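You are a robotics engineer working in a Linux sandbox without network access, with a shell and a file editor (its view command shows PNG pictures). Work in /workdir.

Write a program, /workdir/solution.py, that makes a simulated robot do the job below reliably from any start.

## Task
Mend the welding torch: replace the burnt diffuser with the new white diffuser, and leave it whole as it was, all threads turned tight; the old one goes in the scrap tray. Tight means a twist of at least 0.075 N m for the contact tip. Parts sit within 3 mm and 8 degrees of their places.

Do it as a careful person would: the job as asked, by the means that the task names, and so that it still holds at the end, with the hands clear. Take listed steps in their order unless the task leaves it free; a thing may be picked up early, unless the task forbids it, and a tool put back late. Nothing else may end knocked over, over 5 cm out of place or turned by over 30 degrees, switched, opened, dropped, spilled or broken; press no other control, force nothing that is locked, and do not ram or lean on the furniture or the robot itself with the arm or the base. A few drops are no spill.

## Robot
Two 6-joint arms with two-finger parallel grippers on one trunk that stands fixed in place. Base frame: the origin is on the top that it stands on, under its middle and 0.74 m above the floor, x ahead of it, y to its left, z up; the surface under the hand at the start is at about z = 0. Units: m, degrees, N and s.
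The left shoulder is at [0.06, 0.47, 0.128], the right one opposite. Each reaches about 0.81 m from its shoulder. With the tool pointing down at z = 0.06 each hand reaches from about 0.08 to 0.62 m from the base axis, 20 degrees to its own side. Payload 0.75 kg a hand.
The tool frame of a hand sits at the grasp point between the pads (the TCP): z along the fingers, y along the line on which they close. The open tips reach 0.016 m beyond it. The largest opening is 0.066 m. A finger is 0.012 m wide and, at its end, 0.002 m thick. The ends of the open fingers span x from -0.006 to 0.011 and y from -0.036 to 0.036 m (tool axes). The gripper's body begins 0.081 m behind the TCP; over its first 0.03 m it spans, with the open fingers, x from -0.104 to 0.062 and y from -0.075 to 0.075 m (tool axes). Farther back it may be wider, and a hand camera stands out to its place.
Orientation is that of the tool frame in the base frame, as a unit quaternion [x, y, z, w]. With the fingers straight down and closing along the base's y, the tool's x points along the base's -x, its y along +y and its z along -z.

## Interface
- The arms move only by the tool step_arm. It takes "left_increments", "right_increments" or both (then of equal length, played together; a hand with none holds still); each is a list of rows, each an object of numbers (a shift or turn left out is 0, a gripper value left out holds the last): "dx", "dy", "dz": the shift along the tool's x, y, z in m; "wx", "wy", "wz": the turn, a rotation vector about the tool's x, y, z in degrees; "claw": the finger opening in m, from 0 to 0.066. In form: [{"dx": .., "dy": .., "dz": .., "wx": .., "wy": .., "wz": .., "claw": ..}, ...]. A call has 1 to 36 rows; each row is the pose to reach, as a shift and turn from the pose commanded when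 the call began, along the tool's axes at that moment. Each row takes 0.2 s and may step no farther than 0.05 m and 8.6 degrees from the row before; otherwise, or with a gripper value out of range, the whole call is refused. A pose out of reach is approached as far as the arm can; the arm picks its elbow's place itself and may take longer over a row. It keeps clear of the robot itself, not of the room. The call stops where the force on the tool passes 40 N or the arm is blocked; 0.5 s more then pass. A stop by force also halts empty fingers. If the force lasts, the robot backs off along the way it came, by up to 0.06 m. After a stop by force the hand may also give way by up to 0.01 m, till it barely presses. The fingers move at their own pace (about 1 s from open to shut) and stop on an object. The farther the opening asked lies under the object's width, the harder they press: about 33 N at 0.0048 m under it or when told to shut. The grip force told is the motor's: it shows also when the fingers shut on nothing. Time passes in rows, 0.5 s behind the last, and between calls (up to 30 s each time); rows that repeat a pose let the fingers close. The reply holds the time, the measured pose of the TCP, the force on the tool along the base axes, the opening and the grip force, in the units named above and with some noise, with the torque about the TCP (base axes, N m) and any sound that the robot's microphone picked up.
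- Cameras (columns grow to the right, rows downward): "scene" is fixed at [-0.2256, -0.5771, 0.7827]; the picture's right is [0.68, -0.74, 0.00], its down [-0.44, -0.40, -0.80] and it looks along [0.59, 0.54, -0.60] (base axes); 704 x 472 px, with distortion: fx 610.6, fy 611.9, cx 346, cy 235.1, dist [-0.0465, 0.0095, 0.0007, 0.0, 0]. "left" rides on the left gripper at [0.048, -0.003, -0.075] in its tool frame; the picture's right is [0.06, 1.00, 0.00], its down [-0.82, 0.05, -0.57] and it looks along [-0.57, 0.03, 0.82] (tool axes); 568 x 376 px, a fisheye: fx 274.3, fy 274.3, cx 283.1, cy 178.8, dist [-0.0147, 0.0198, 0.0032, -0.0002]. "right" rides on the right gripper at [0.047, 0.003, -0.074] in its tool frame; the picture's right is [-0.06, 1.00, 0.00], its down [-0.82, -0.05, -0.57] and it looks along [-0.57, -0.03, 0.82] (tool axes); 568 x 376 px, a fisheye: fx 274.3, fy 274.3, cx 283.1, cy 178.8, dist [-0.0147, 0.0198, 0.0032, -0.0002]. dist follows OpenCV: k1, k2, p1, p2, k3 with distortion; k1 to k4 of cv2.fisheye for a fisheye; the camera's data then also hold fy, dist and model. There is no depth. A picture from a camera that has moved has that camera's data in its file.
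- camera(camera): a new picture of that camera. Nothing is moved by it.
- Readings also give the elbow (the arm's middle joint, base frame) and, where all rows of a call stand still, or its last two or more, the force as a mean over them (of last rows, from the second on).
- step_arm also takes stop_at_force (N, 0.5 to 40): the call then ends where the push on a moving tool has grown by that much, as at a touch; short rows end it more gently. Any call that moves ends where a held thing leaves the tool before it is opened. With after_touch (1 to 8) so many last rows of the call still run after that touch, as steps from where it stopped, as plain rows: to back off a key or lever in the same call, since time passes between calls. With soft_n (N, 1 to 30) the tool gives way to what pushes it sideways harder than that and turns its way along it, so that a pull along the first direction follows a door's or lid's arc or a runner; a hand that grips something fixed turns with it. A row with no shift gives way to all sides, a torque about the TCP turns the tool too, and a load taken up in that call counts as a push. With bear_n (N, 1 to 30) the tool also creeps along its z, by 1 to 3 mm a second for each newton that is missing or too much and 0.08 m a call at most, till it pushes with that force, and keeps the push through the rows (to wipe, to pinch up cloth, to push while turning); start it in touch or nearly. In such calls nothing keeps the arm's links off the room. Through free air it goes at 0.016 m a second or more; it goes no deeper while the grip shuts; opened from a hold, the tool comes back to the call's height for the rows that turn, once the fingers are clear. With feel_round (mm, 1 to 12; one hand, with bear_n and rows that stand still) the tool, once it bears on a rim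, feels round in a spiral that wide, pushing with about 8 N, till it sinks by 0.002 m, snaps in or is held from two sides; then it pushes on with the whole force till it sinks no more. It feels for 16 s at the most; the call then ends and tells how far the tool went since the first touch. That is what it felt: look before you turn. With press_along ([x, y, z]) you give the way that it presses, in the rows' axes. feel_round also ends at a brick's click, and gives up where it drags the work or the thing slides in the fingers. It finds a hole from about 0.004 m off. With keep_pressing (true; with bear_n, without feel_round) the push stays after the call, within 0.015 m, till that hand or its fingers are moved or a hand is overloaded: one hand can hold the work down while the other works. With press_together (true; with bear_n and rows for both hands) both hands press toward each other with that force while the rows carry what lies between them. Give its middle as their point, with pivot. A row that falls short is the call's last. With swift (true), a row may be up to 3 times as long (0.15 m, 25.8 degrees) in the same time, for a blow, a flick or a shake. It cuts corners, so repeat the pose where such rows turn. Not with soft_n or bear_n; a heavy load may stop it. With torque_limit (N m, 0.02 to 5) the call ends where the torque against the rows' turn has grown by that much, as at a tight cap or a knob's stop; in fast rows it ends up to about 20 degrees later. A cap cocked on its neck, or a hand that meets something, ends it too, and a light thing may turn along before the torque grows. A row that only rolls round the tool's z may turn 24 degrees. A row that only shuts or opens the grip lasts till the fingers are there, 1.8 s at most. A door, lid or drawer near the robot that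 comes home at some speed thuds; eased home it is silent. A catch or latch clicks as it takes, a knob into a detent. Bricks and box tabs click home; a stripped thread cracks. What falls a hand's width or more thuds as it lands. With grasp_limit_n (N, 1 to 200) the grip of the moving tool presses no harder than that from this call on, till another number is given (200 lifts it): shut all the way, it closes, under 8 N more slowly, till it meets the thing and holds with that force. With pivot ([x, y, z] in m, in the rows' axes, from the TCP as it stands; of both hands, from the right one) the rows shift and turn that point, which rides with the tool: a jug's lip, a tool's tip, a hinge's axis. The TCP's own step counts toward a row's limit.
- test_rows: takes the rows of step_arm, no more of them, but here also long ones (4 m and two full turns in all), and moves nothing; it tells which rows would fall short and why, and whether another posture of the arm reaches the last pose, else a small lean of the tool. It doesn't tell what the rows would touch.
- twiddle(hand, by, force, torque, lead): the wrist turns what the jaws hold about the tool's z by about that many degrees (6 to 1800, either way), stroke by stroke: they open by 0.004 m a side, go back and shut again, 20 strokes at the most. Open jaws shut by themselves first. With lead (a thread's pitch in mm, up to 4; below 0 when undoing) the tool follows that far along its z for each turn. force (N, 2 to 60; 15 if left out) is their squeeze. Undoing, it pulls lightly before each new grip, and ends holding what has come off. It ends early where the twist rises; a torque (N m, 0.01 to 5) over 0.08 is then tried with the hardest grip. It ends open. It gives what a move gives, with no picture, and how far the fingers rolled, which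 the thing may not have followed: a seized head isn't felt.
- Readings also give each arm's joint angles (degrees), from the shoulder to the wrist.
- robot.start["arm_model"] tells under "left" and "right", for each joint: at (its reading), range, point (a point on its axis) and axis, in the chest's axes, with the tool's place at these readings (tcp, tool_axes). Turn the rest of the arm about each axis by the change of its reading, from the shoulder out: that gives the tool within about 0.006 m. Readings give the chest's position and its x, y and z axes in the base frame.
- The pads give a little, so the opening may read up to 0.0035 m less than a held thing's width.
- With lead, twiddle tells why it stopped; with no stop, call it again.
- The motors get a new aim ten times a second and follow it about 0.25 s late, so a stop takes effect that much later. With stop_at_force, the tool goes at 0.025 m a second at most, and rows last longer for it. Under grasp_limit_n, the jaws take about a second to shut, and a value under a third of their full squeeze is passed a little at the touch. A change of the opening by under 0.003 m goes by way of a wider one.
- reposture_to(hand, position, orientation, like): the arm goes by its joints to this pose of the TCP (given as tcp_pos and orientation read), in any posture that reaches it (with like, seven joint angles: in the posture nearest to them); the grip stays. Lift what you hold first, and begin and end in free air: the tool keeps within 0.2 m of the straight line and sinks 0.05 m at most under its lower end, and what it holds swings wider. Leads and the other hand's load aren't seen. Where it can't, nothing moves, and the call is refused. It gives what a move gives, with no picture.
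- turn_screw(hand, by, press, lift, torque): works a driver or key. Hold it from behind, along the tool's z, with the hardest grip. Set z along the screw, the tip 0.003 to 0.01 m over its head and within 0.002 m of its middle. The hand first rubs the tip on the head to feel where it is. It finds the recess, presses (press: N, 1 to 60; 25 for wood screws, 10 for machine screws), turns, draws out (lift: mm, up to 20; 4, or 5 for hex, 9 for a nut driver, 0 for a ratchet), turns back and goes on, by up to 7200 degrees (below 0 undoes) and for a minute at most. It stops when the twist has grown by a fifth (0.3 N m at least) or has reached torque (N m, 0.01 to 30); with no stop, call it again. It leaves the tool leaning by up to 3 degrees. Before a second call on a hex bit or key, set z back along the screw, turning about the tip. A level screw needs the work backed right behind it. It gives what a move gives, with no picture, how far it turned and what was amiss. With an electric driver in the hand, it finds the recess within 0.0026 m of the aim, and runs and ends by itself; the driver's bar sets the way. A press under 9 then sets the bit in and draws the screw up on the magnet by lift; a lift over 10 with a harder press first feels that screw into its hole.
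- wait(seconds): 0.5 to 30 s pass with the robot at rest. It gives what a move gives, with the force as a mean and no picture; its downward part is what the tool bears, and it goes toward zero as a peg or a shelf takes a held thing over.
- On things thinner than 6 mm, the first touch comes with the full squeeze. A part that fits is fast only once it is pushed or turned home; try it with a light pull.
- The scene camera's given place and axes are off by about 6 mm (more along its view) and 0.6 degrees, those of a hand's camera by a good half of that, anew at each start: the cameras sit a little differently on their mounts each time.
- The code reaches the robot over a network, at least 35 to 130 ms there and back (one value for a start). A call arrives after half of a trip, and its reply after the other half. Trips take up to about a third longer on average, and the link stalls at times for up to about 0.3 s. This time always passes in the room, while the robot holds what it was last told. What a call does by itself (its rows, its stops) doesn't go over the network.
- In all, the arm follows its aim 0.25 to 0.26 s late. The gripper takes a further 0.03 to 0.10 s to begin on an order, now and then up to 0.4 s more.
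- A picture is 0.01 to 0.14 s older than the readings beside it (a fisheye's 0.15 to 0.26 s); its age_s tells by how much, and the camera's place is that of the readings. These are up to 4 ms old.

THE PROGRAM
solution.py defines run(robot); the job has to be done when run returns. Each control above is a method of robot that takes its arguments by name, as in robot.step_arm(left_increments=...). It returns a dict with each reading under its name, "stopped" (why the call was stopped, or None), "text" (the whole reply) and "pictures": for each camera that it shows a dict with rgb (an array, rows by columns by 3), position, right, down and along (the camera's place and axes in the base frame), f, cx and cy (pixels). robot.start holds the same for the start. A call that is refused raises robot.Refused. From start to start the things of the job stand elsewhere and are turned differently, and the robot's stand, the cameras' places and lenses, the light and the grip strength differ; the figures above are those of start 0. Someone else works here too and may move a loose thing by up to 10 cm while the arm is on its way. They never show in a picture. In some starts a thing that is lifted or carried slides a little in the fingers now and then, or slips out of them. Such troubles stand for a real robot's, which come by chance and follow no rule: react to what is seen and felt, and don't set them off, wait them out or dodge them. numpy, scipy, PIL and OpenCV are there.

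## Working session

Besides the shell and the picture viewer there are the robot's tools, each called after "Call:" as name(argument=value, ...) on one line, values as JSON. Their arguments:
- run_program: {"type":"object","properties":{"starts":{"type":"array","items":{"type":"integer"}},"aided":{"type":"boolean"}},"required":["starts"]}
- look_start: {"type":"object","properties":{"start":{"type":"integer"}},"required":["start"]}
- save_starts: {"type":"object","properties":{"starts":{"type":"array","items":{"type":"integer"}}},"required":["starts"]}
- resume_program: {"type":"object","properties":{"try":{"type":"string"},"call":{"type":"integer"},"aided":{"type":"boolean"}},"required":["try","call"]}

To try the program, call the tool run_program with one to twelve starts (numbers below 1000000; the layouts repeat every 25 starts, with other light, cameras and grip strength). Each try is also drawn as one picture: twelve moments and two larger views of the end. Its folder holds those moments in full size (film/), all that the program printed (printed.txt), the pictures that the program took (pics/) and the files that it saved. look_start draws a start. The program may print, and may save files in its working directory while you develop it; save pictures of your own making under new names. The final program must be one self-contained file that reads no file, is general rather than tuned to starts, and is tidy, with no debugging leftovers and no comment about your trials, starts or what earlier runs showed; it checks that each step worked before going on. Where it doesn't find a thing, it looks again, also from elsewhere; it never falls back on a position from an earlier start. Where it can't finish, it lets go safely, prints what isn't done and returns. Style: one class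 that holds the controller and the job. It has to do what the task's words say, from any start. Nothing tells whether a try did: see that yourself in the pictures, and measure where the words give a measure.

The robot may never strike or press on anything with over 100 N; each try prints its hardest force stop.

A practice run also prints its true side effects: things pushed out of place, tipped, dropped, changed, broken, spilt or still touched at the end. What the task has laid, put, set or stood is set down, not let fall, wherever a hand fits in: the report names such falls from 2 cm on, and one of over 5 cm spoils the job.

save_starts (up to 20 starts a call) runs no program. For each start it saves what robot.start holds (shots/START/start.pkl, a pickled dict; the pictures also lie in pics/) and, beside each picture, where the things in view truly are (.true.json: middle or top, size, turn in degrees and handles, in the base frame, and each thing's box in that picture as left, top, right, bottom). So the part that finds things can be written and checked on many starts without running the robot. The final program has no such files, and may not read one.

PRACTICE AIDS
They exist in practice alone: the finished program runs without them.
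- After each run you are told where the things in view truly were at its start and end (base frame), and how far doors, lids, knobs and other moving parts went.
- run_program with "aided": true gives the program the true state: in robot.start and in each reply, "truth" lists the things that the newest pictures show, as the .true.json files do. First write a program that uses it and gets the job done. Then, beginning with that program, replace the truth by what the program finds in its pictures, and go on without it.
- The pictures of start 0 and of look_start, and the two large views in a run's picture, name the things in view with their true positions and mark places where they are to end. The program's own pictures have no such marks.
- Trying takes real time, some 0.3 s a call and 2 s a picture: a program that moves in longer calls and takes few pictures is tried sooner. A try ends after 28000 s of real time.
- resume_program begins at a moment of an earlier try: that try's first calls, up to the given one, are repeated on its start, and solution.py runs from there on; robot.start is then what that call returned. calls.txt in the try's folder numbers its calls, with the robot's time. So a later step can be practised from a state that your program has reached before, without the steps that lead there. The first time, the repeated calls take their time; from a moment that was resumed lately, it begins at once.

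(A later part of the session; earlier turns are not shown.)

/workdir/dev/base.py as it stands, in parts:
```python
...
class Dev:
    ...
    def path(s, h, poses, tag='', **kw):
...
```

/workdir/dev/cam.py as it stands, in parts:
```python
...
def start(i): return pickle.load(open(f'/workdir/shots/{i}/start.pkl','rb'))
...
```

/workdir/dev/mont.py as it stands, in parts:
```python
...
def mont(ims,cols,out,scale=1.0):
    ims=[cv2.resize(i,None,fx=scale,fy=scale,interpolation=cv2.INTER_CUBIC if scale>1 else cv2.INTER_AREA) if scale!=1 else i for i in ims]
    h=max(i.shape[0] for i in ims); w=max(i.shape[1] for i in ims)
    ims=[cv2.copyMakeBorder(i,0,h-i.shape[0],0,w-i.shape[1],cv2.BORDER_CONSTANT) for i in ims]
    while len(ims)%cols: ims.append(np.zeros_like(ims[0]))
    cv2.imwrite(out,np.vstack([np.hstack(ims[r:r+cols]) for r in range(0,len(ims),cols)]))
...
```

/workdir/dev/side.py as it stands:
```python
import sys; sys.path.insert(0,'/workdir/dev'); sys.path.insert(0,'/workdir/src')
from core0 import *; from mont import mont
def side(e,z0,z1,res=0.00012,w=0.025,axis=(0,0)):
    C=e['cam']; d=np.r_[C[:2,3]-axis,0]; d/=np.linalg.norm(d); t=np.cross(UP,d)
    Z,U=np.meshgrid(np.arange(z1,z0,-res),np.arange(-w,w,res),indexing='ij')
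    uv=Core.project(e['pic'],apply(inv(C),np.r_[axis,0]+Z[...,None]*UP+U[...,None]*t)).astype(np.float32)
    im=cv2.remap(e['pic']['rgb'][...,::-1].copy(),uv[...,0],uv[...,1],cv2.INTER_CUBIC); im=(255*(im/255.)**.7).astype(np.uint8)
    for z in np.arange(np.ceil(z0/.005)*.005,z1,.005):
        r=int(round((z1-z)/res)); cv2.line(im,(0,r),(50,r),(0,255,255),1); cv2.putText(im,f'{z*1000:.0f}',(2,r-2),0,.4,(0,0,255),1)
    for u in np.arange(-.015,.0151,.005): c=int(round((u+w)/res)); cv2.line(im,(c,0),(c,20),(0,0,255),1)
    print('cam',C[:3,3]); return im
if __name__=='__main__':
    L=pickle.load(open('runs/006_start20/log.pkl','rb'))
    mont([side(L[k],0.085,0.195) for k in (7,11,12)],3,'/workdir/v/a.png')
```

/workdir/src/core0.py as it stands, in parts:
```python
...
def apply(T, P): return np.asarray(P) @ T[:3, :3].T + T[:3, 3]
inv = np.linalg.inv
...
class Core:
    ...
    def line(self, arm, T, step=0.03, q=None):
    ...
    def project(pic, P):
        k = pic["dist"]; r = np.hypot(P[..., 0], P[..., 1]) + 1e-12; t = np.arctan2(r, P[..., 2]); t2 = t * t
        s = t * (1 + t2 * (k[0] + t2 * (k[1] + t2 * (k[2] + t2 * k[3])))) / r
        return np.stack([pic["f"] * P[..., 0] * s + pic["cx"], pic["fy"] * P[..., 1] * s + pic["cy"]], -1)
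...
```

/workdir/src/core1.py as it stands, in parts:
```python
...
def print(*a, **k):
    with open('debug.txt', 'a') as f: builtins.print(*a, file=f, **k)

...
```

```bash
cd /workdir; grep -v settle runs/010_start20/debug.txt | sed "s/('white diffuser[^)]*), //; s/, ('gas nozzle', \[-0.0[45][^)]*)//" | cut -c1-200
```

```text
fingers 73 84 [ 0.0379  0.0869 -0.0621] [ 0.34   -3.457   8.3011]
sync 0.9 [-0.06 -0.16 -0.24  0.07  0.25  0.12]
         t=0.9 p=[ -1.4 124.1 333.4] z=[-0.011  0.009 -1.   ] F=[-2.3, 1.6, -1.6] T=[-0.14, -0.14, -0.01] w=0.0661 gf=0.1 stop=None
fingers 78 84 [-0.1093  0.0354  0.3632] [-0.2408  2.0939  4.5699]
sync 0.9 [ 0.02  0.   -0.   -0.03 -0.02 -0.08]
         t=1.8 p=[  -9.6 -520.5  325.7] z=[-0.008 -0.003 -1.   ] F=[0.5, 0.3, 2.9] T=[0.04, -0.03, -0.03] w=0.0661 gf=0.2 stop=None
look 2  right 137/171 d [ 0.47 -0.14  2.4 ] [ 3.1 -0.7 -7.7] tcp [-0.0577 -0.1231  0.2678]
look 3  right 123/185 d [-0.08  0.01  0.21] [-3.2 -1.2  1.3] tcp [-0.0373 -0.129   0.1835]
look 4  left 206/255 d [-0.46  1.04 -0.53] [ 6.1 -3.7  0.5] tcp [-0.0222  0.11    0.2723]
look 5  left 105/155 d [-0.18  0.1   0.04] [-1.2  3.1  1.1] tcp [-0.0085  0.0289  0.2347]
look 6  left 106/156 d [0.11 0.03 0.  ] [-0.8  0.3  1.5] tcp [ 0.0001 -0.0017  0.2135]
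         t=21.1 p=[ -0.1  -0.1 155.2] z=[ 0.002 -0.007 -1.   ] F=[-4.3, 7.2, -1.0] T=[0.16, 0.1, -0.04] w=0.0661 gf=0.1 stop=None
grip     t=22.8 p=[ -0.4  -0.7 154.3] z=[ 0.    -0.005 -1.   ] F=[-6.8, 10.7, 0.4] T=[-0.22, -0.13, 0.01] w=0.0262 gf=33.4 stop=None
0.17     t=23.7 p=[  0.   -1.1 156.2] z=[-0.01   0.014 -1.   ] F=[-7.2, 10.6, -12.1] T=[-0.33, -0.2, 0.02] w=0.0262 gf=32.9 stop=None
0.19     t=25.2 p=[  1.2   0.1 192.9] z=[ 0.     0.003 -1.   ] F=[-0.3, 1.3, -5.5] T=[-0.19, -0.06, 0.0] w=0.0262 gf=32.9 stop=None
         ['heard: pop']
0.255    t=27.4 p=[ -0.1   1.1 260.1] z=[ 0.007 -0.012 -1.   ] F=[-7.8, 12.4, -10.6] T=[-0.19, -0.06, 0.02] w=0.0262 gf=33.2 stop=None
look 7 nozzle lifted left 61/100 d [ 0.04 -0.04  0.04] [-0.2 -0.1  0.5] tcp [-0.0002  0.0009  0.2597]
   truth  [('contact tip', [0.0, 0.0, 0.163], 0, -90.0), ('gas nozzle', [0.0, 0.001, 0.251], 1, -90.0)]
look 8 over peg left 33/50 d [-0.18  0.05  0.01] [ 1.2  2.1 -0.1] tcp [-0.0478  0.2593  0.1207]
   truth  [('contact tip', [0.0, 0.0, 0.163], 0, -90.0), ('burnt diffuser', [0.0, 0.0, 0.137], 0, -90.0)]
0.072    t=35.7 p=[-49.2 261.1  70.2] z=[ 0.002  0.    -1.   ] F=[0.1, -0.9, 2.3] T=[0.16, 0.14, 0.0] w=0.0262 gf=33.6 stop=None
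0.066    t=36.7 p=[-50.6 260.1  66. ] z=[-0.004 -0.005 -1.   ] F=[0.9, -2.1, 3.1] T=[0.08, 0.12, 0.0] w=0.0262 gf=32.8 stop=None
look 9 parked left 87/123 d [-0.03  0.2  -0.34] [-0.1 -0.6 -0.1] tcp [-0.0508  0.2614  0.1425]
   truth  [('gas nozzle', [-0.051, 0.262, 0.056], 0, -90.0)]
look 10 over tip left 71/92 d [ 0.59 -0.06  0.08] [-0.  -2.4  2.8] tcp [-0.0005 -0.0014  0.2083]
   truth  [('contact tip', [0.0, 0.0, 0.163], 0, -90.0), ('burnt diffuser', [0.0, 0.0, 0.137], 0, -90.0)]
look 11 rolled left 24/219 d [ 0.08  0.17 -0.04] [ 0.4 -0.  -0.6] tcp [-0.0019 -0.0039  0.2111]
         t=48.1 p=[ -1.9  -3.9 211.1] z=[ 0.005 -0.014 -1.   ] F=[5.2, -9.0, 2.3] T=[0.17, 0.11, -0.02] w=0.0502 gf=0.0 stop=None
look 12 at tip left 163/215 d [ 0.1  -0.24  0.2 ] [ 1.8  0.4 -2.2] tcp [ 0.0011 -0.0011  0.1749]
MARK b call 52
grip     t=54.1 p=[  1.   -0.2 174.9] z=[-0.002  0.01  -1.   ] F=[5.3, -6.7, 0.4] T=[0.04, 0.05, -0.01] w=0.0141 gf=32.8 stop=None
roll     t=55.9 p=[  0.3   1.1 175.2] z=[-0.006  0.012 -1.   ] F=[5.0, -7.6, 7.4] T=[0.22, 0.21, -0.05] w=0.0141 gf=32.8 stop=None
roll     t=57.7 p=[ -0.5  -0.2 175.5] z=[-0.005  0.003 -1.   ] F=[3.6, -5.6, 1.1] T=[-0.01, 0.15, -0.05] w=0.0141 gf=32.8 stop=None
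   truth  [('contact tip', [0.0, 0.0, 0.164], 0, 149.0), ('burnt diffuser', [0.0, 0.0, 0.137], 0, -90.0)]
grip     t=64.2 p=[ -0.2  -0.6 173.9] z=[-0.003  0.006 -1.   ] F=[2.5, -3.0, 11.1] T=[0.18, 0.13, -0.03] w=0.0141 gf=33.0 stop=None
roll     t=66.0 p=[  0.5   0.  174.3] z=[-0.003  0.007 -1.   ] F=[-1.8, 4.5, 3.2] T=[-0.26, 0.02, 0.0] w=0.0141 gf=33.4 stop=None
roll     t=67.8 p=[ -0.1   0.6 174.5] z=[-0.003  0.008 -1.   ] F=[-1.2, 2.7, 6.8] T=[-0.23, -0.05, -0.03] w=0.0141 gf=32.8 stop=None
   truth  [('contact tip', [0.0, 0.0, 0.164], 0, 29.0), ('burnt diffuser', [0.0, 0.0, 0.137], 0, -90.0)]
grip     t=75.8 p=[  0.   -0.1 175.2] z=[ 0.002 -0.007 -1.   ] F=[6.1, -11.9, -0.7] T=[0.18, 0.08, -0.02] w=0.0141 gf=33.3 stop=None
roll     t=77.5 p=[  0.6   0.5 175.7] z=[ 0.004 -0.008 -1.   ] F=[3.9, -6.9, -0.2] T=[-0.05, -0.24, 0.03] w=0.0141 gf=32.7 stop=None
roll     t=79.4 p=[ -0.1   0.6 176.1] z=[ 0.005 -0.01  -1.   ] F=[5.6, -10.7, 0.5] T=[0.15, -0.05, -0.02] w=0.0141 gf=33.2 stop=None
   truth  [('contact tip', [0.0, 0.0, 0.165], 0, -91.0), ('burnt diffuser', [0.0, 0.0, 0.137], 0, -90.0)]
pull     t=80.7 p=[ -0.3   0.4 176.1] z=[ 0.002 -0.005 -1.   ] F=[-4.5, 6.6, -1.9] T=[-0.38, -0.24, -0.01] w=0.0141 gf=32.8 stop=None
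   truth  [('contact tip', [0.0, 0.0, 0.165], 0, -90.0), ('burnt diffuser', [0.0, 0.0, 0.137], 0, -90.0)]
grip     t=88.9 p=[ -0.2  -0.4 174.5] z=[-0.005  0.009 -1.   ] F=[-6.6, 9.7, -0.2] T=[-0.18, -0.05, 0.01] w=0.0141 gf=33.1 stop=None
roll     t=90.7 p=[  0.7  -0.1 175. ] z=[-0.004  0.006 -1.   ] F=[-4.5, 5.7, 0.3] T=[-0.31, 0.03, 0.02] w=0.0141 gf=32.3 stop=None
roll     t=92.5 p=[ -0.1   0.7 175.4] z=[-0.006  0.009 -1.   ] F=[-3.7, 7.7, 2.5] T=[-0.21, 0.07, -0.03] w=0.0141 gf=32.9 stop=None
   truth  [('contact tip', [0.0, 0.0, 0.166], 0, 149.0), ('burnt diffuser', [0.0, 0.0, 0.137], 0, -90.0)]
pull     t=93.8 p=[  0.1   0.7 175.4] z=[-0.014  0.022 -1.   ] F=[-6.4, 10.6, -10.5] T=[-0.42, -0.27, 0.03] w=0.0141 gf=33.0 stop=None
   truth  [('contact tip', [0.0, 0.0, 0.166], 0, 150.0), ('burnt diffuser', [0.0, 0.0, 0.137], 0, -90.0)]
grip     t=103.0 p=[ -0.1  -0.4 167.4] z=[-0.008  0.007 -1.   ] F=[7.4, -11.9, 1.1] T=[0.23, 0.06, -0.04] w=0.0141 gf=32.4 stop=None
roll     t=104.8 p=[  0.8   0.  167.8] z=[-0.004  0.005 -1.   ] F=[6.5, -10.6, -0.4] T=[-0.02, 0.13, -0.04] w=0.0141 gf=33.4 stop=None
roll     t=106.6 p=[  0.1   0.7 168.2] z=[-0.008  0.005 -1.   ] F=[2.7, -3.8, -0.6] T=[-0.26, -0.08, 0.02] w=0.0141 gf=32.9 stop=None
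   truth  [('contact tip', [0.0, 0.0, 0.167], 0, 29.0), ('burnt diffuser', [0.0, 0.0, 0.137], 0, -90.0)]
pull     t=107.9 p=[  0.2   0.6 168.5] z=[-0.013  0.016 -1.   ] F=[-4.9, 9.6, -9.5] T=[-0.39, -0.19, -0.04] w=0.0141 gf=33.5 stop=None
   truth  [('contact tip', [0.0, 0.0, 0.167], 0, 30.0), ('burnt diffuser', [0.0, 0.0, 0.137], 0, -90.0)]
grip     t=116.1 p=[  0.6  -0.2 178.9] z=[ 0.001 -0.001 -1.   ] F=[4.4, -6.6, 0.1] T=[0.21, 0.06, -0.02] w=0.0141 gf=32.9 stop=None
roll     t=117.9 p=[  0.8   0.7 179.4] z=[ 0.002 -0.    -1.   ] F=[2.3, -3.3, -0.3] T=[-0.09, 0.07, -0.01] w=0.0141 gf=32.7 stop=None
roll     t=119.7 p=[ -0.2   0.6 179.7] z=[-0.    -0.001 -1.   ] F=[2.7, -3.3, -0.4] T=[0.04, 0.09, 0.02] w=0.0141 gf=32.6 stop=None
   truth  [('contact tip', [0.0, 0.0, 0.168], 0, -91.0), ('burnt diffuser', [0.0, 0.0, 0.137], 0, -90.0)]
pull     t=121.0 p=[ -0.3   0.5 179.8] z=[-0.001  0.001 -1.   ] F=[-4.0, 8.2, -11.5] T=[-0.36, -0.16, -0.03] w=0.0141 gf=33.0 stop=None
   truth  [('contact tip', [0.0, 0.0, 0.168], 0, -90.0), ('burnt diffuser', [0.0, 0.0, 0.137], 0, -90.0)]
grip     t=129.3 p=[ -0.6  -0.3 179.9] z=[ 0.001 -0.005 -1.   ] F=[-2.0, -0.1, -0.2] T=[0.02, 0.06, 0.01] w=0.0141 gf=32.9 stop=None
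roll     t=131.2 p=[  0.7   0.5 180.1] z=[ 0.002 -0.006 -1.   ] F=[-0.7, -0.7, -0.5] T=[-0.07, -0.01, -0.02] w=0.0141 gf=33.6 stop=None
roll     t=132.9 p=[  0.4   1.1 179.7] z=[-0.001 -0.005 -1.   ] F=[0.8, -1.4, 0.6] T=[0.02, -0.04, 0.03] w=0.0141 gf=32.6 stop=None
   truth  [('contact tip', [0.0, 0.0, 0.168], 1, 149.0), ('burnt diffuser', [0.0, 0.0, 0.137], 0, -90.0)]
pull     t=134.2 p=[  2.1  -2.  188.2] z=[ 0.009 -0.023 -1.   ] F=[-3.9, 6.9, -5.8] T=[-0.18, -0.09, -0.02] w=0.0141 gf=32.8 stop=None
   truth  [('contact tip', [0.002, -0.004, 0.176], 1, 150.0), ('burnt diffuser', [0.0, 0.0, 0.137], 0, -90.0)]
MARK c call 123
look 25 tip lifted left 65/91 d [ 0.11 -0.08  0.12] [-0.1 -2.2  0.2] tcp [-0.0009 -0.0004  0.2311]
   truth  [('contact tip', [0.0, -0.001, 0.221], 1, 149.0), ('burnt diffuser', [0.0, 0.0, 0.137], 0, -90.0)]
look 26 tip lifted left 67/86 d [-0.03  0.13 -0.3 ] [ 0.9 -0.1 -1.1] tcp [0.0001 0.0001 0.2313]
   truth  [('contact tip', [0.0, 0.0, 0.22], 0, 30.0), ('burnt diffuser', [0.0, 0.0, 0.137], 0, -90.0)]
look 27 side right 86/109 d [0.38 0.23 0.07] [ 0.4 -1.1 -1.1] tcp [-0.016  -0.0622  0.1534]
look 28 side right 22/35 d [-0.05  0.03  0.08] [0.1 0.3 0.1] tcp [-0.0152 -0.0482  0.1752]
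look 29 top right 61/80 d [-0.13  0.14 -0.13] [0.5 0.5 0. ] tcp [-0.0089 -0.023   0.181 ]
look 30 top right 59/76 d [-0.02  0.01 -0.02] [-0.2 -0.3  0.1] tcp [-0.0008  0.0003  0.1775]
look 31 at diffuser right 44/65 d [-0.03  0.02  0.02] [ 0.1 -0.   0.2] tcp [-0.      0.0001  0.1455]
MARK d call 142
grip     t=152.7 p=[ -0.1  -0.3 146.3] z=[ 0.112  0.324 -0.939] F=[3.4, 7.0, 0.1] T=[-0.01, 0.02, 0.01] w=0.0175 gf=33.0 stop=None
         t=155.5 p=[ -0.4   0.4 200.9] z=[ 0.111  0.324 -0.939] F=[-6.2, -11.6, -5.2] T=[0.18, -0.01, 0.0] w=0.0175 gf=33.5 stop=None
look 32 diffuser lifted right 64/84 d [ 0.11 -0.04 -0.02] [-0.2 -0.3  0.2] tcp [-0.0002  0.0003  0.2004]
   truth  [('contact tip', [-0.055, 0.203, 0.244], 0, 29.0), ('burnt diffuser', [0.001, 0.0, 0.192], 0, -89.0)]
look 33 bare left 12/81 d [ 0.07  0.03 -0.01] [ 0.3 -0.3  0. ] tcp [ 0.0042 -0.0002  0.2164]
```

```bash
cd /workdir; python3 - <<'E'
import sys; sys.path.insert(0,'dev')
from side import *
L=pickle.load(open('runs/010_start20/log.pkl','rb'))
ims=[L[k]['pic']['rgb'][...,::-1].copy() for k in (26,27,28,29,32,33)]
mont(ims,2,'v/a.png',1.4)
E
grep -v settle runs/010_start6/debug.txt | sed "s/('white diffuser[^)]*), //; s/, ('gas nozzle', \[-0.0[45][^)]*)//" | cut -c1-150 | grep "truth\|look" | tail -24
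```

```text
look 11 rolled left 36/193 d [ 0.11  0.23 -0.03] [ 0.1  0.1 -1.1] tcp [ 0.001 -0.     0.214]
look 12 at tip left 137/185 d [-0.03 -0.32 -0.07] [ 0.2  1.  -0.3] tcp [-0.0004 -0.0005  0.175 ]
   truth  [('contact tip', [0.0, 0.0, 0.164], 0, 149.0), ('burnt diffuser', [0.0, 0.0, 0.137], 0, -90.0)]
   truth  [('contact tip', [0.0, 0.0, 0.164], 0, 28.0), ('burnt diffuser', [0.0, 0.0, 0.137], 0, -90.0)]
   truth  [('contact tip', [0.0, 0.0, 0.165], 0, -92.0), ('burnt diffuser', [0.0, 0.0, 0.137], 0, -90.0)]
   truth  [('contact tip', [0.0, 0.0, 0.165], 0, -92.0), ('burnt diffuser', [0.0, 0.0, 0.137], 0, -90.0)]
   truth  [('contact tip', [0.0, 0.0, 0.166], 0, 147.0), ('burnt diffuser', [0.0, 0.0, 0.137], 0, -90.0)]
   truth  [('contact tip', [0.0, 0.0, 0.166], 0, 148.0), ('burnt diffuser', [0.0, 0.0, 0.137], 0, -90.0)]
   truth  [('contact tip', [0.0, 0.0, 0.166], 0, -91.0), ('burnt diffuser', [0.0, 0.0, 0.137], 0, -90.0)]
   truth  [('contact tip', [0.0, 0.0, 0.167], 0, -90.0), ('burnt diffuser', [0.0, 0.0, 0.137], 0, -90.0)]
   truth  [('contact tip', [0.0, 0.0, 0.167], 0, 135.0), ('burnt diffuser', [0.0, 0.0, 0.137], 0, -90.0)]
   truth  [('contact tip', [0.0, 0.0, 0.167], 0, 135.0), ('burnt diffuser', [0.0, 0.0, 0.137], 0, -90.0)]
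   truth  [('contact tip', [0.0, 0.0, 0.167], 0, 53.0), ('burnt diffuser', [0.0, 0.0, 0.137], 0, -90.0)]
   truth  [('contact tip', [0.0, 0.0, 0.167], 0, 52.0), ('burnt diffuser', [0.0, 0.0, 0.137], 0, -90.0)]
   truth  [('contact tip', [0.0, 0.0, 0.168], 0, -119.0), ('burnt diffuser', [0.0, 0.0, 0.137], 0, -90.0)]
   truth  [('contact tip', [0.0, 0.0, 0.168], 0, -118.0), ('burnt diffuser', [0.0, 0.0, 0.137], 0, -90.0)]
   truth  [('contact tip', [0.0, 0.0, 0.168], 1, 119.0), ('burnt diffuser', [0.0, 0.0, 0.137], 0, -90.0)]
   truth  [('contact tip', [-0.001, -0.001, 0.173], 1, 119.0), ('burnt diffuser', [0.0, 0.0, 0.137], 0, -90.0)]
look 29 tip lifted left 55/75 d [ 0.03 -0.06  0.05] [-0.1  0.1 -0.7] tcp [-0.0003 -0.0013  0.2246]
   truth  [('contact tip', [0.0, -0.002, 0.214], 1, 119.0), ('burnt diffuser', [0.0, 0.0, 0.137], 0, -90.0)]
look 30 tip lifted left 23/76 d [-0.02  0.02 -0.06] [ 0.1  0.  -0.1] tcp [ 0.0007 -0.0009  0.2251]
   truth  [('contact tip', [0.001, -0.001, 0.214], 1, 0.0), ('burnt diffuser', [0.0, 0.0, 0.137], 0, -90.0)]
look 31 side right 95/118 d [ 1.27  0.16 -0.08] [-0.2 -2.9 -4.8] tcp [-0.016  -0.0674  0.1468]
look 32 side right 14/30 d [-0.   -0.01 -0.06] [-0.1 -0.2  0.1] tcp [-0.0141 -0.0494  0.1788]
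```

View /workdir/v/a.png

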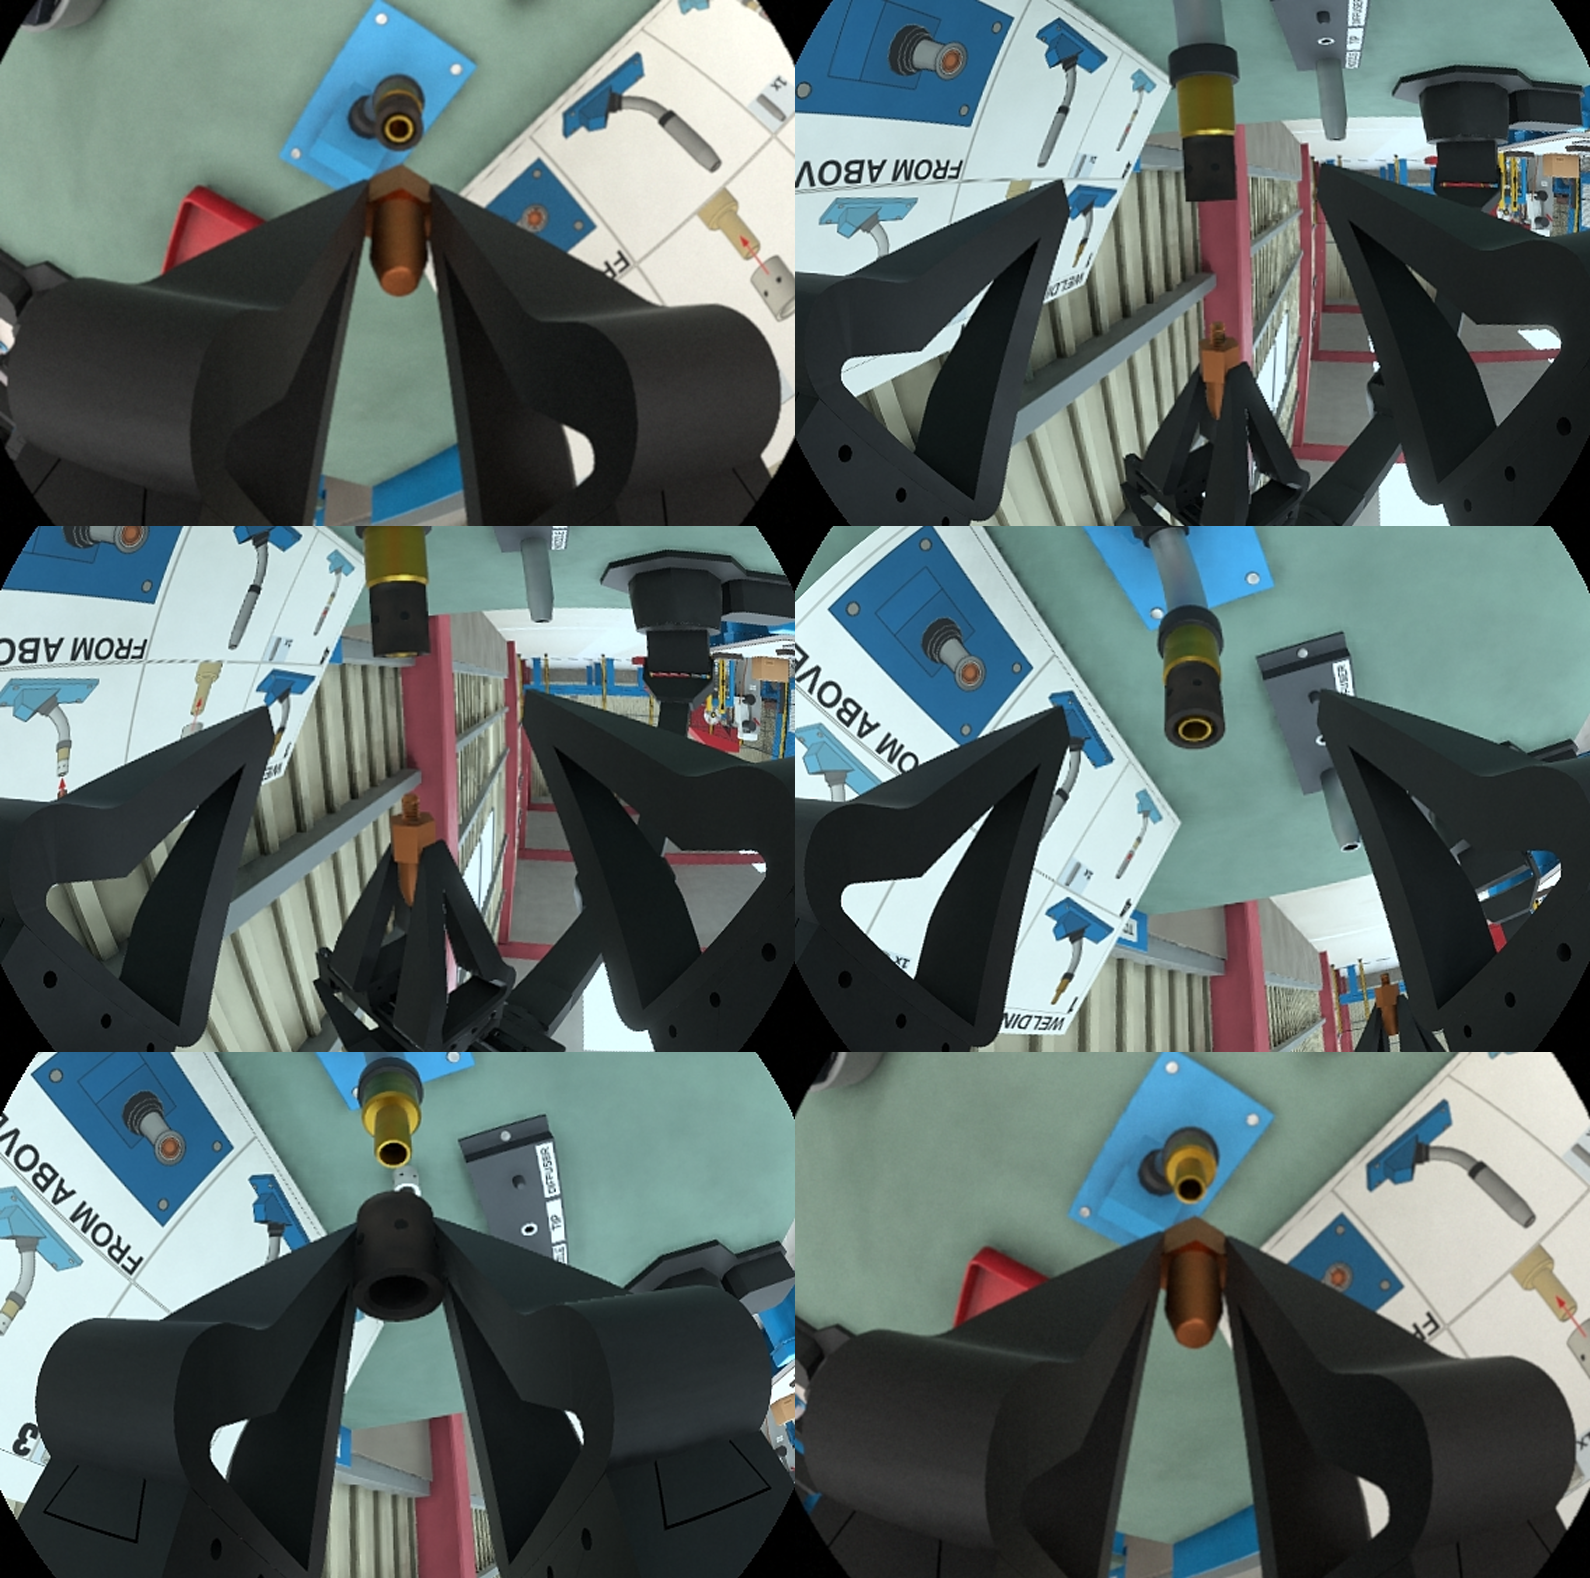

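```bash
cd /workdir; python3 - <<'E'
import sys; sys.path.insert(0,'dev')
from side import *
L=pickle.load(open('runs/010_start20/log.pkl','rb'))
def top(e,z,c=(0,0),w=0.015,res=0.00007):
    Y,X=np.meshgrid(np.arange(w,-w,-res),np.arange(-w,w,res),indexing='ij')
    uv=Core.project(e['pic'],apply(inv(e['cam']),np.stack([X+c[0],Y+c[1],X*0+z],-1))).astype(np.float32)
    im=cv2.remap(e['pic']['rgb'][...,::-1].copy(),uv[...,0],uv[...,1],cv2.INTER_CUBIC); im=(255*(im/255.)**.6).astype(np.uint8)
    for u in np.arange(-.01,.0101,.002):
        k=int(round((u+w)/res)); cv2.line(im,(k,int(w/res)-4),(k,int(w/res)+4),(255,255,0),1); cv2.line(im,(int(w/res)-4,k),(int(w/res)+4,k),(255,255,0),1)
    return im
mont([side(L[27],0.085,0.16,0.0001,0.02),side(L[28],0.18,0.255,0.0001,0.02),side(L[32],0.085,0.16,0.0001,0.02),np.vstack([top(L[30],0.1495),top(L[32],0.1495)])],4,'v/a.png')
E
```

```text
cam [-0.0472 -0.1404  0.1451]
cam [-0.0464 -0.1255  0.1609]
cam [-0.025  -0.0614  0.2528]
```

View /workdir/v/a.png

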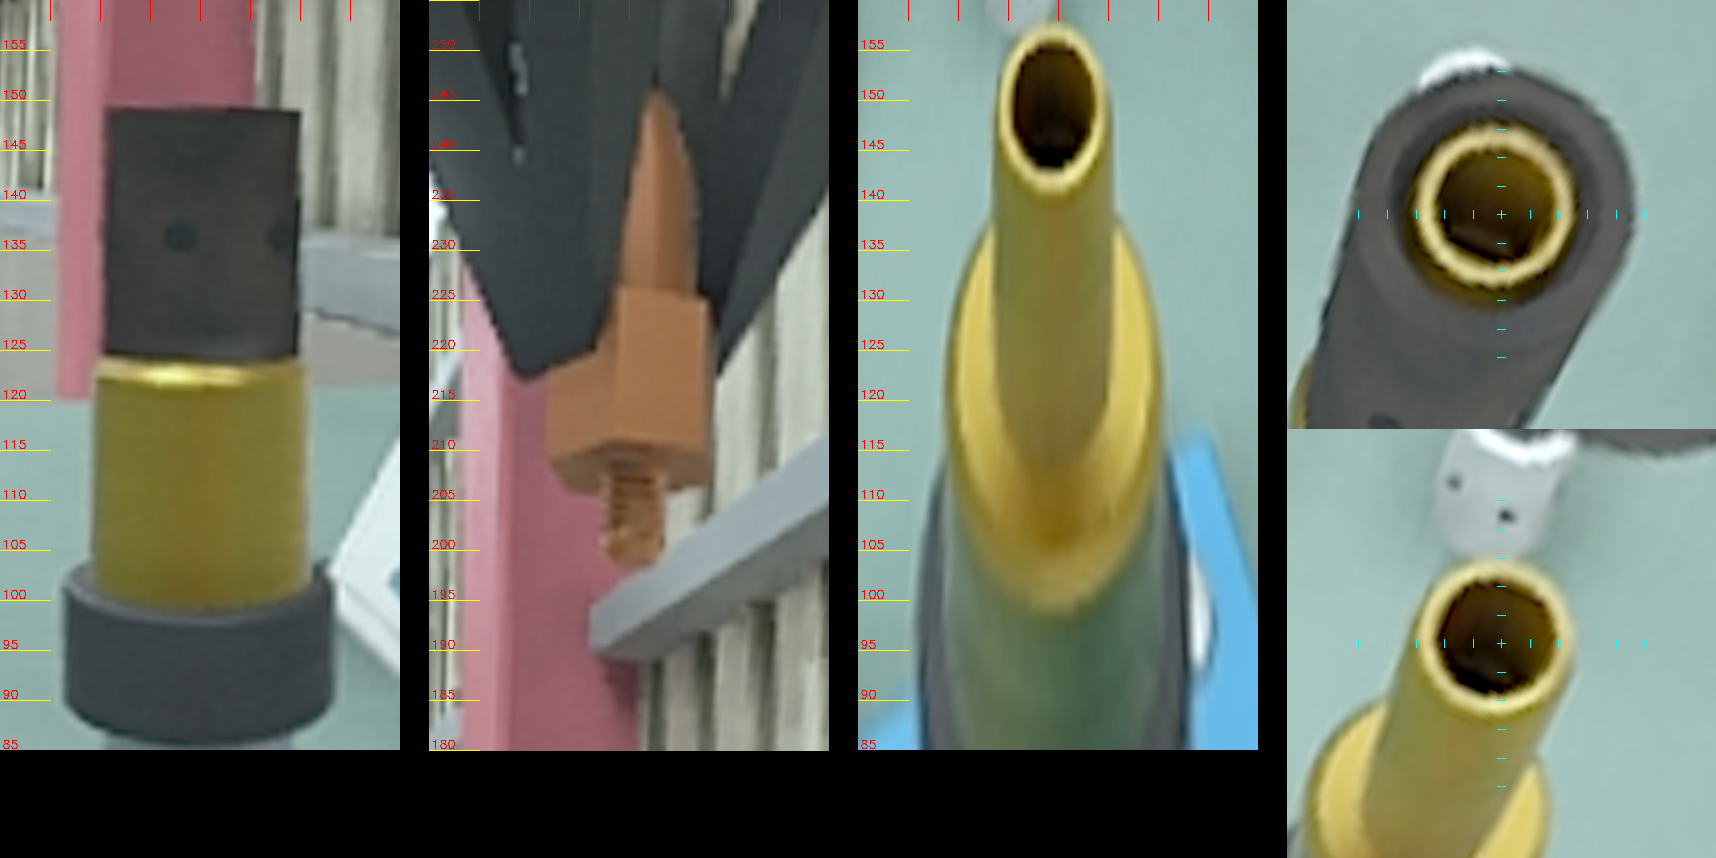

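```bash
cd /workdir
python3 - <<'E'
import sys; sys.path.insert(0,'dev')
from side import *
from cam import start
s=start(20); m=s['arm_model']['left']
for k in m: print(k,m[k])
print([ (i, start(i)['left_tcp_pos'], start(i)['right_tcp_pos'], start(i)['chest position']) for i in (1,5,9,13)])
print(s['text'][:1500])
L=pickle.load(open('runs/010_start20/log.pkl','rb'))
print([(k,e['tag'],e['hand']) for k,e in enumerate(L)])
L6=pickle.load(open('runs/010_start6/log.pkl','rb'))
ims=[e['pic']['rgb'][...,::-1].copy() for e in (L[2],L[3],L[4],L[11],L6[3],L6[12])]
mont(ims,2,'v/a.png',1.4)
E
```

```text
at [49.85, 10.79, 0.0, 54.87, 0.19, 115.06, 49.93]
range [[-175.0, 175.0], [-104.0, 70.0], [0.0, 0.0], [2.0, 178.0], [-175.0, 175.0], [-105.0, 126.0], [-175.0, 175.0]]
point [[0.06, 0.47, -0.048], [0.06, 0.47, 0.0], [0.06, 0.47, 0.0], [0.1339, 0.3823, 0.2836], [0.2514, 0.2431, 0.366], [0.3102, 0.1734, 0.4072], [0.3091, 0.1742, 0.3025]]
axis [[0.0, 0.0, -1.0], [0.7644, 0.6448, 0.0], [0.0, 0.0, 0.0], [0.7644, 0.6448, 0.0], [-0.5875, 0.6965, -0.4121], [0.7653, 0.6437, -0.0031], [0.0105, -0.0077, 0.9999]]
slides [False, False, False, False, False, False, False]
tcp [0.3082, 0.175, 0.2075]
tool_axes [[-1.0, -0.0009, 0.0097], [-0.0008, 1.0, 0.0077], [-0.0097, 0.0077, -0.9999]]
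[(1, [0.2612, 0.1271, 0.3354], [0.2682, -0.1119, 0.3355], [0.0002, 0.0001, 0.128]), (5, [0.3008, 0.4699, 0.3325], [0.2802, -0.217, 0.3367], [-0.0001, 0.0001, 0.128]), (9, [0.3004, 0.4701, 0.3322], [0.2667, -0.1155, 0.3363], [0.0, -0.0, 0.1279]), (13, [0.3006, 0.4698, 0.3337], [0.258, -0.1317, 0.3367], [0.0, 0.0001, 0.1279])]
time_s: 0.0
left_tcp_pos: [0.308, 0.1751, 0.3356]
left_orientation: [-0.001, 1.0, 0.003, -0.005]
left_wrist_force: [-0.3, 0.2, -0.5]
left_wrist_torque: [-0.02, -0.01, -0.03]
left_grip_width: 0.0661
left_gripper_force: 0.1
left_joint angles: [49.9, 10.8, 0.0, 54.9, 0.2, 115.1, 49.9]
left_elbow: [0.1339, 0.382, 0.412]
right_tcp_pos: [0.3004, -0.4702, 0.3257]
right_orientation: [-0.002, 1.0, -0.001, -0.004]
right_wrist_force: [-0.3, 0.4, -0.2]
right_wrist_torque: [0.01, -0.04, 0.03]
right_grip_width: 0.0661
right_gripper_force: 0.0
right_joint angles: [0.0, -19.2, 0.0, 90.8, -0.1, 108.9, -0.2]
right_elbow: [0.018, -0.47, 0.4311]
chest position: [0.0001, 0.0001, 0.1278]
chest axes: [[1.0, 0.0, 0.0], [0.0, 1.0, 0.0], [0.0, 0.0, 1.0]]
[(0, 'fingers', 'left'), (1, 'fingers', 'right'), (2, '', 'right'), (3, '', 'right'), (4, '', 'left'), (5, '', 'left'), (6, '', 'left'), (7, 'nozzle lifted', 'left'), (8, 'over peg', 'left'), (9, 'parked', 'left'), (10, 'over tip', 'left'), (11, 'rolled', 'left'), (12, 'at tip', 'left'), (13, '', 'left'), (14, '', 'left'), (15, '', 'left'), (16, '', 'left'), (17, '', 'left'), (18, '', 'left'), (19, '', 'left'), (20, '', 'left'), (21, '', 'left'), (22, '', 'left'), (23, '', 'left'), (24, '', 'left'), (25, 'tip lifted', 'left'), (26, 'tip lifted', 'left'), (27, 'side', 'right'), (28, 'side', 'right'), (29, 'top', 'right'), (30, 'top', 'right'), (31, 'at diffuser', 'right'), (32, 'diffuser lifted', 'right'), (33, 'bare', 'left')]
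```

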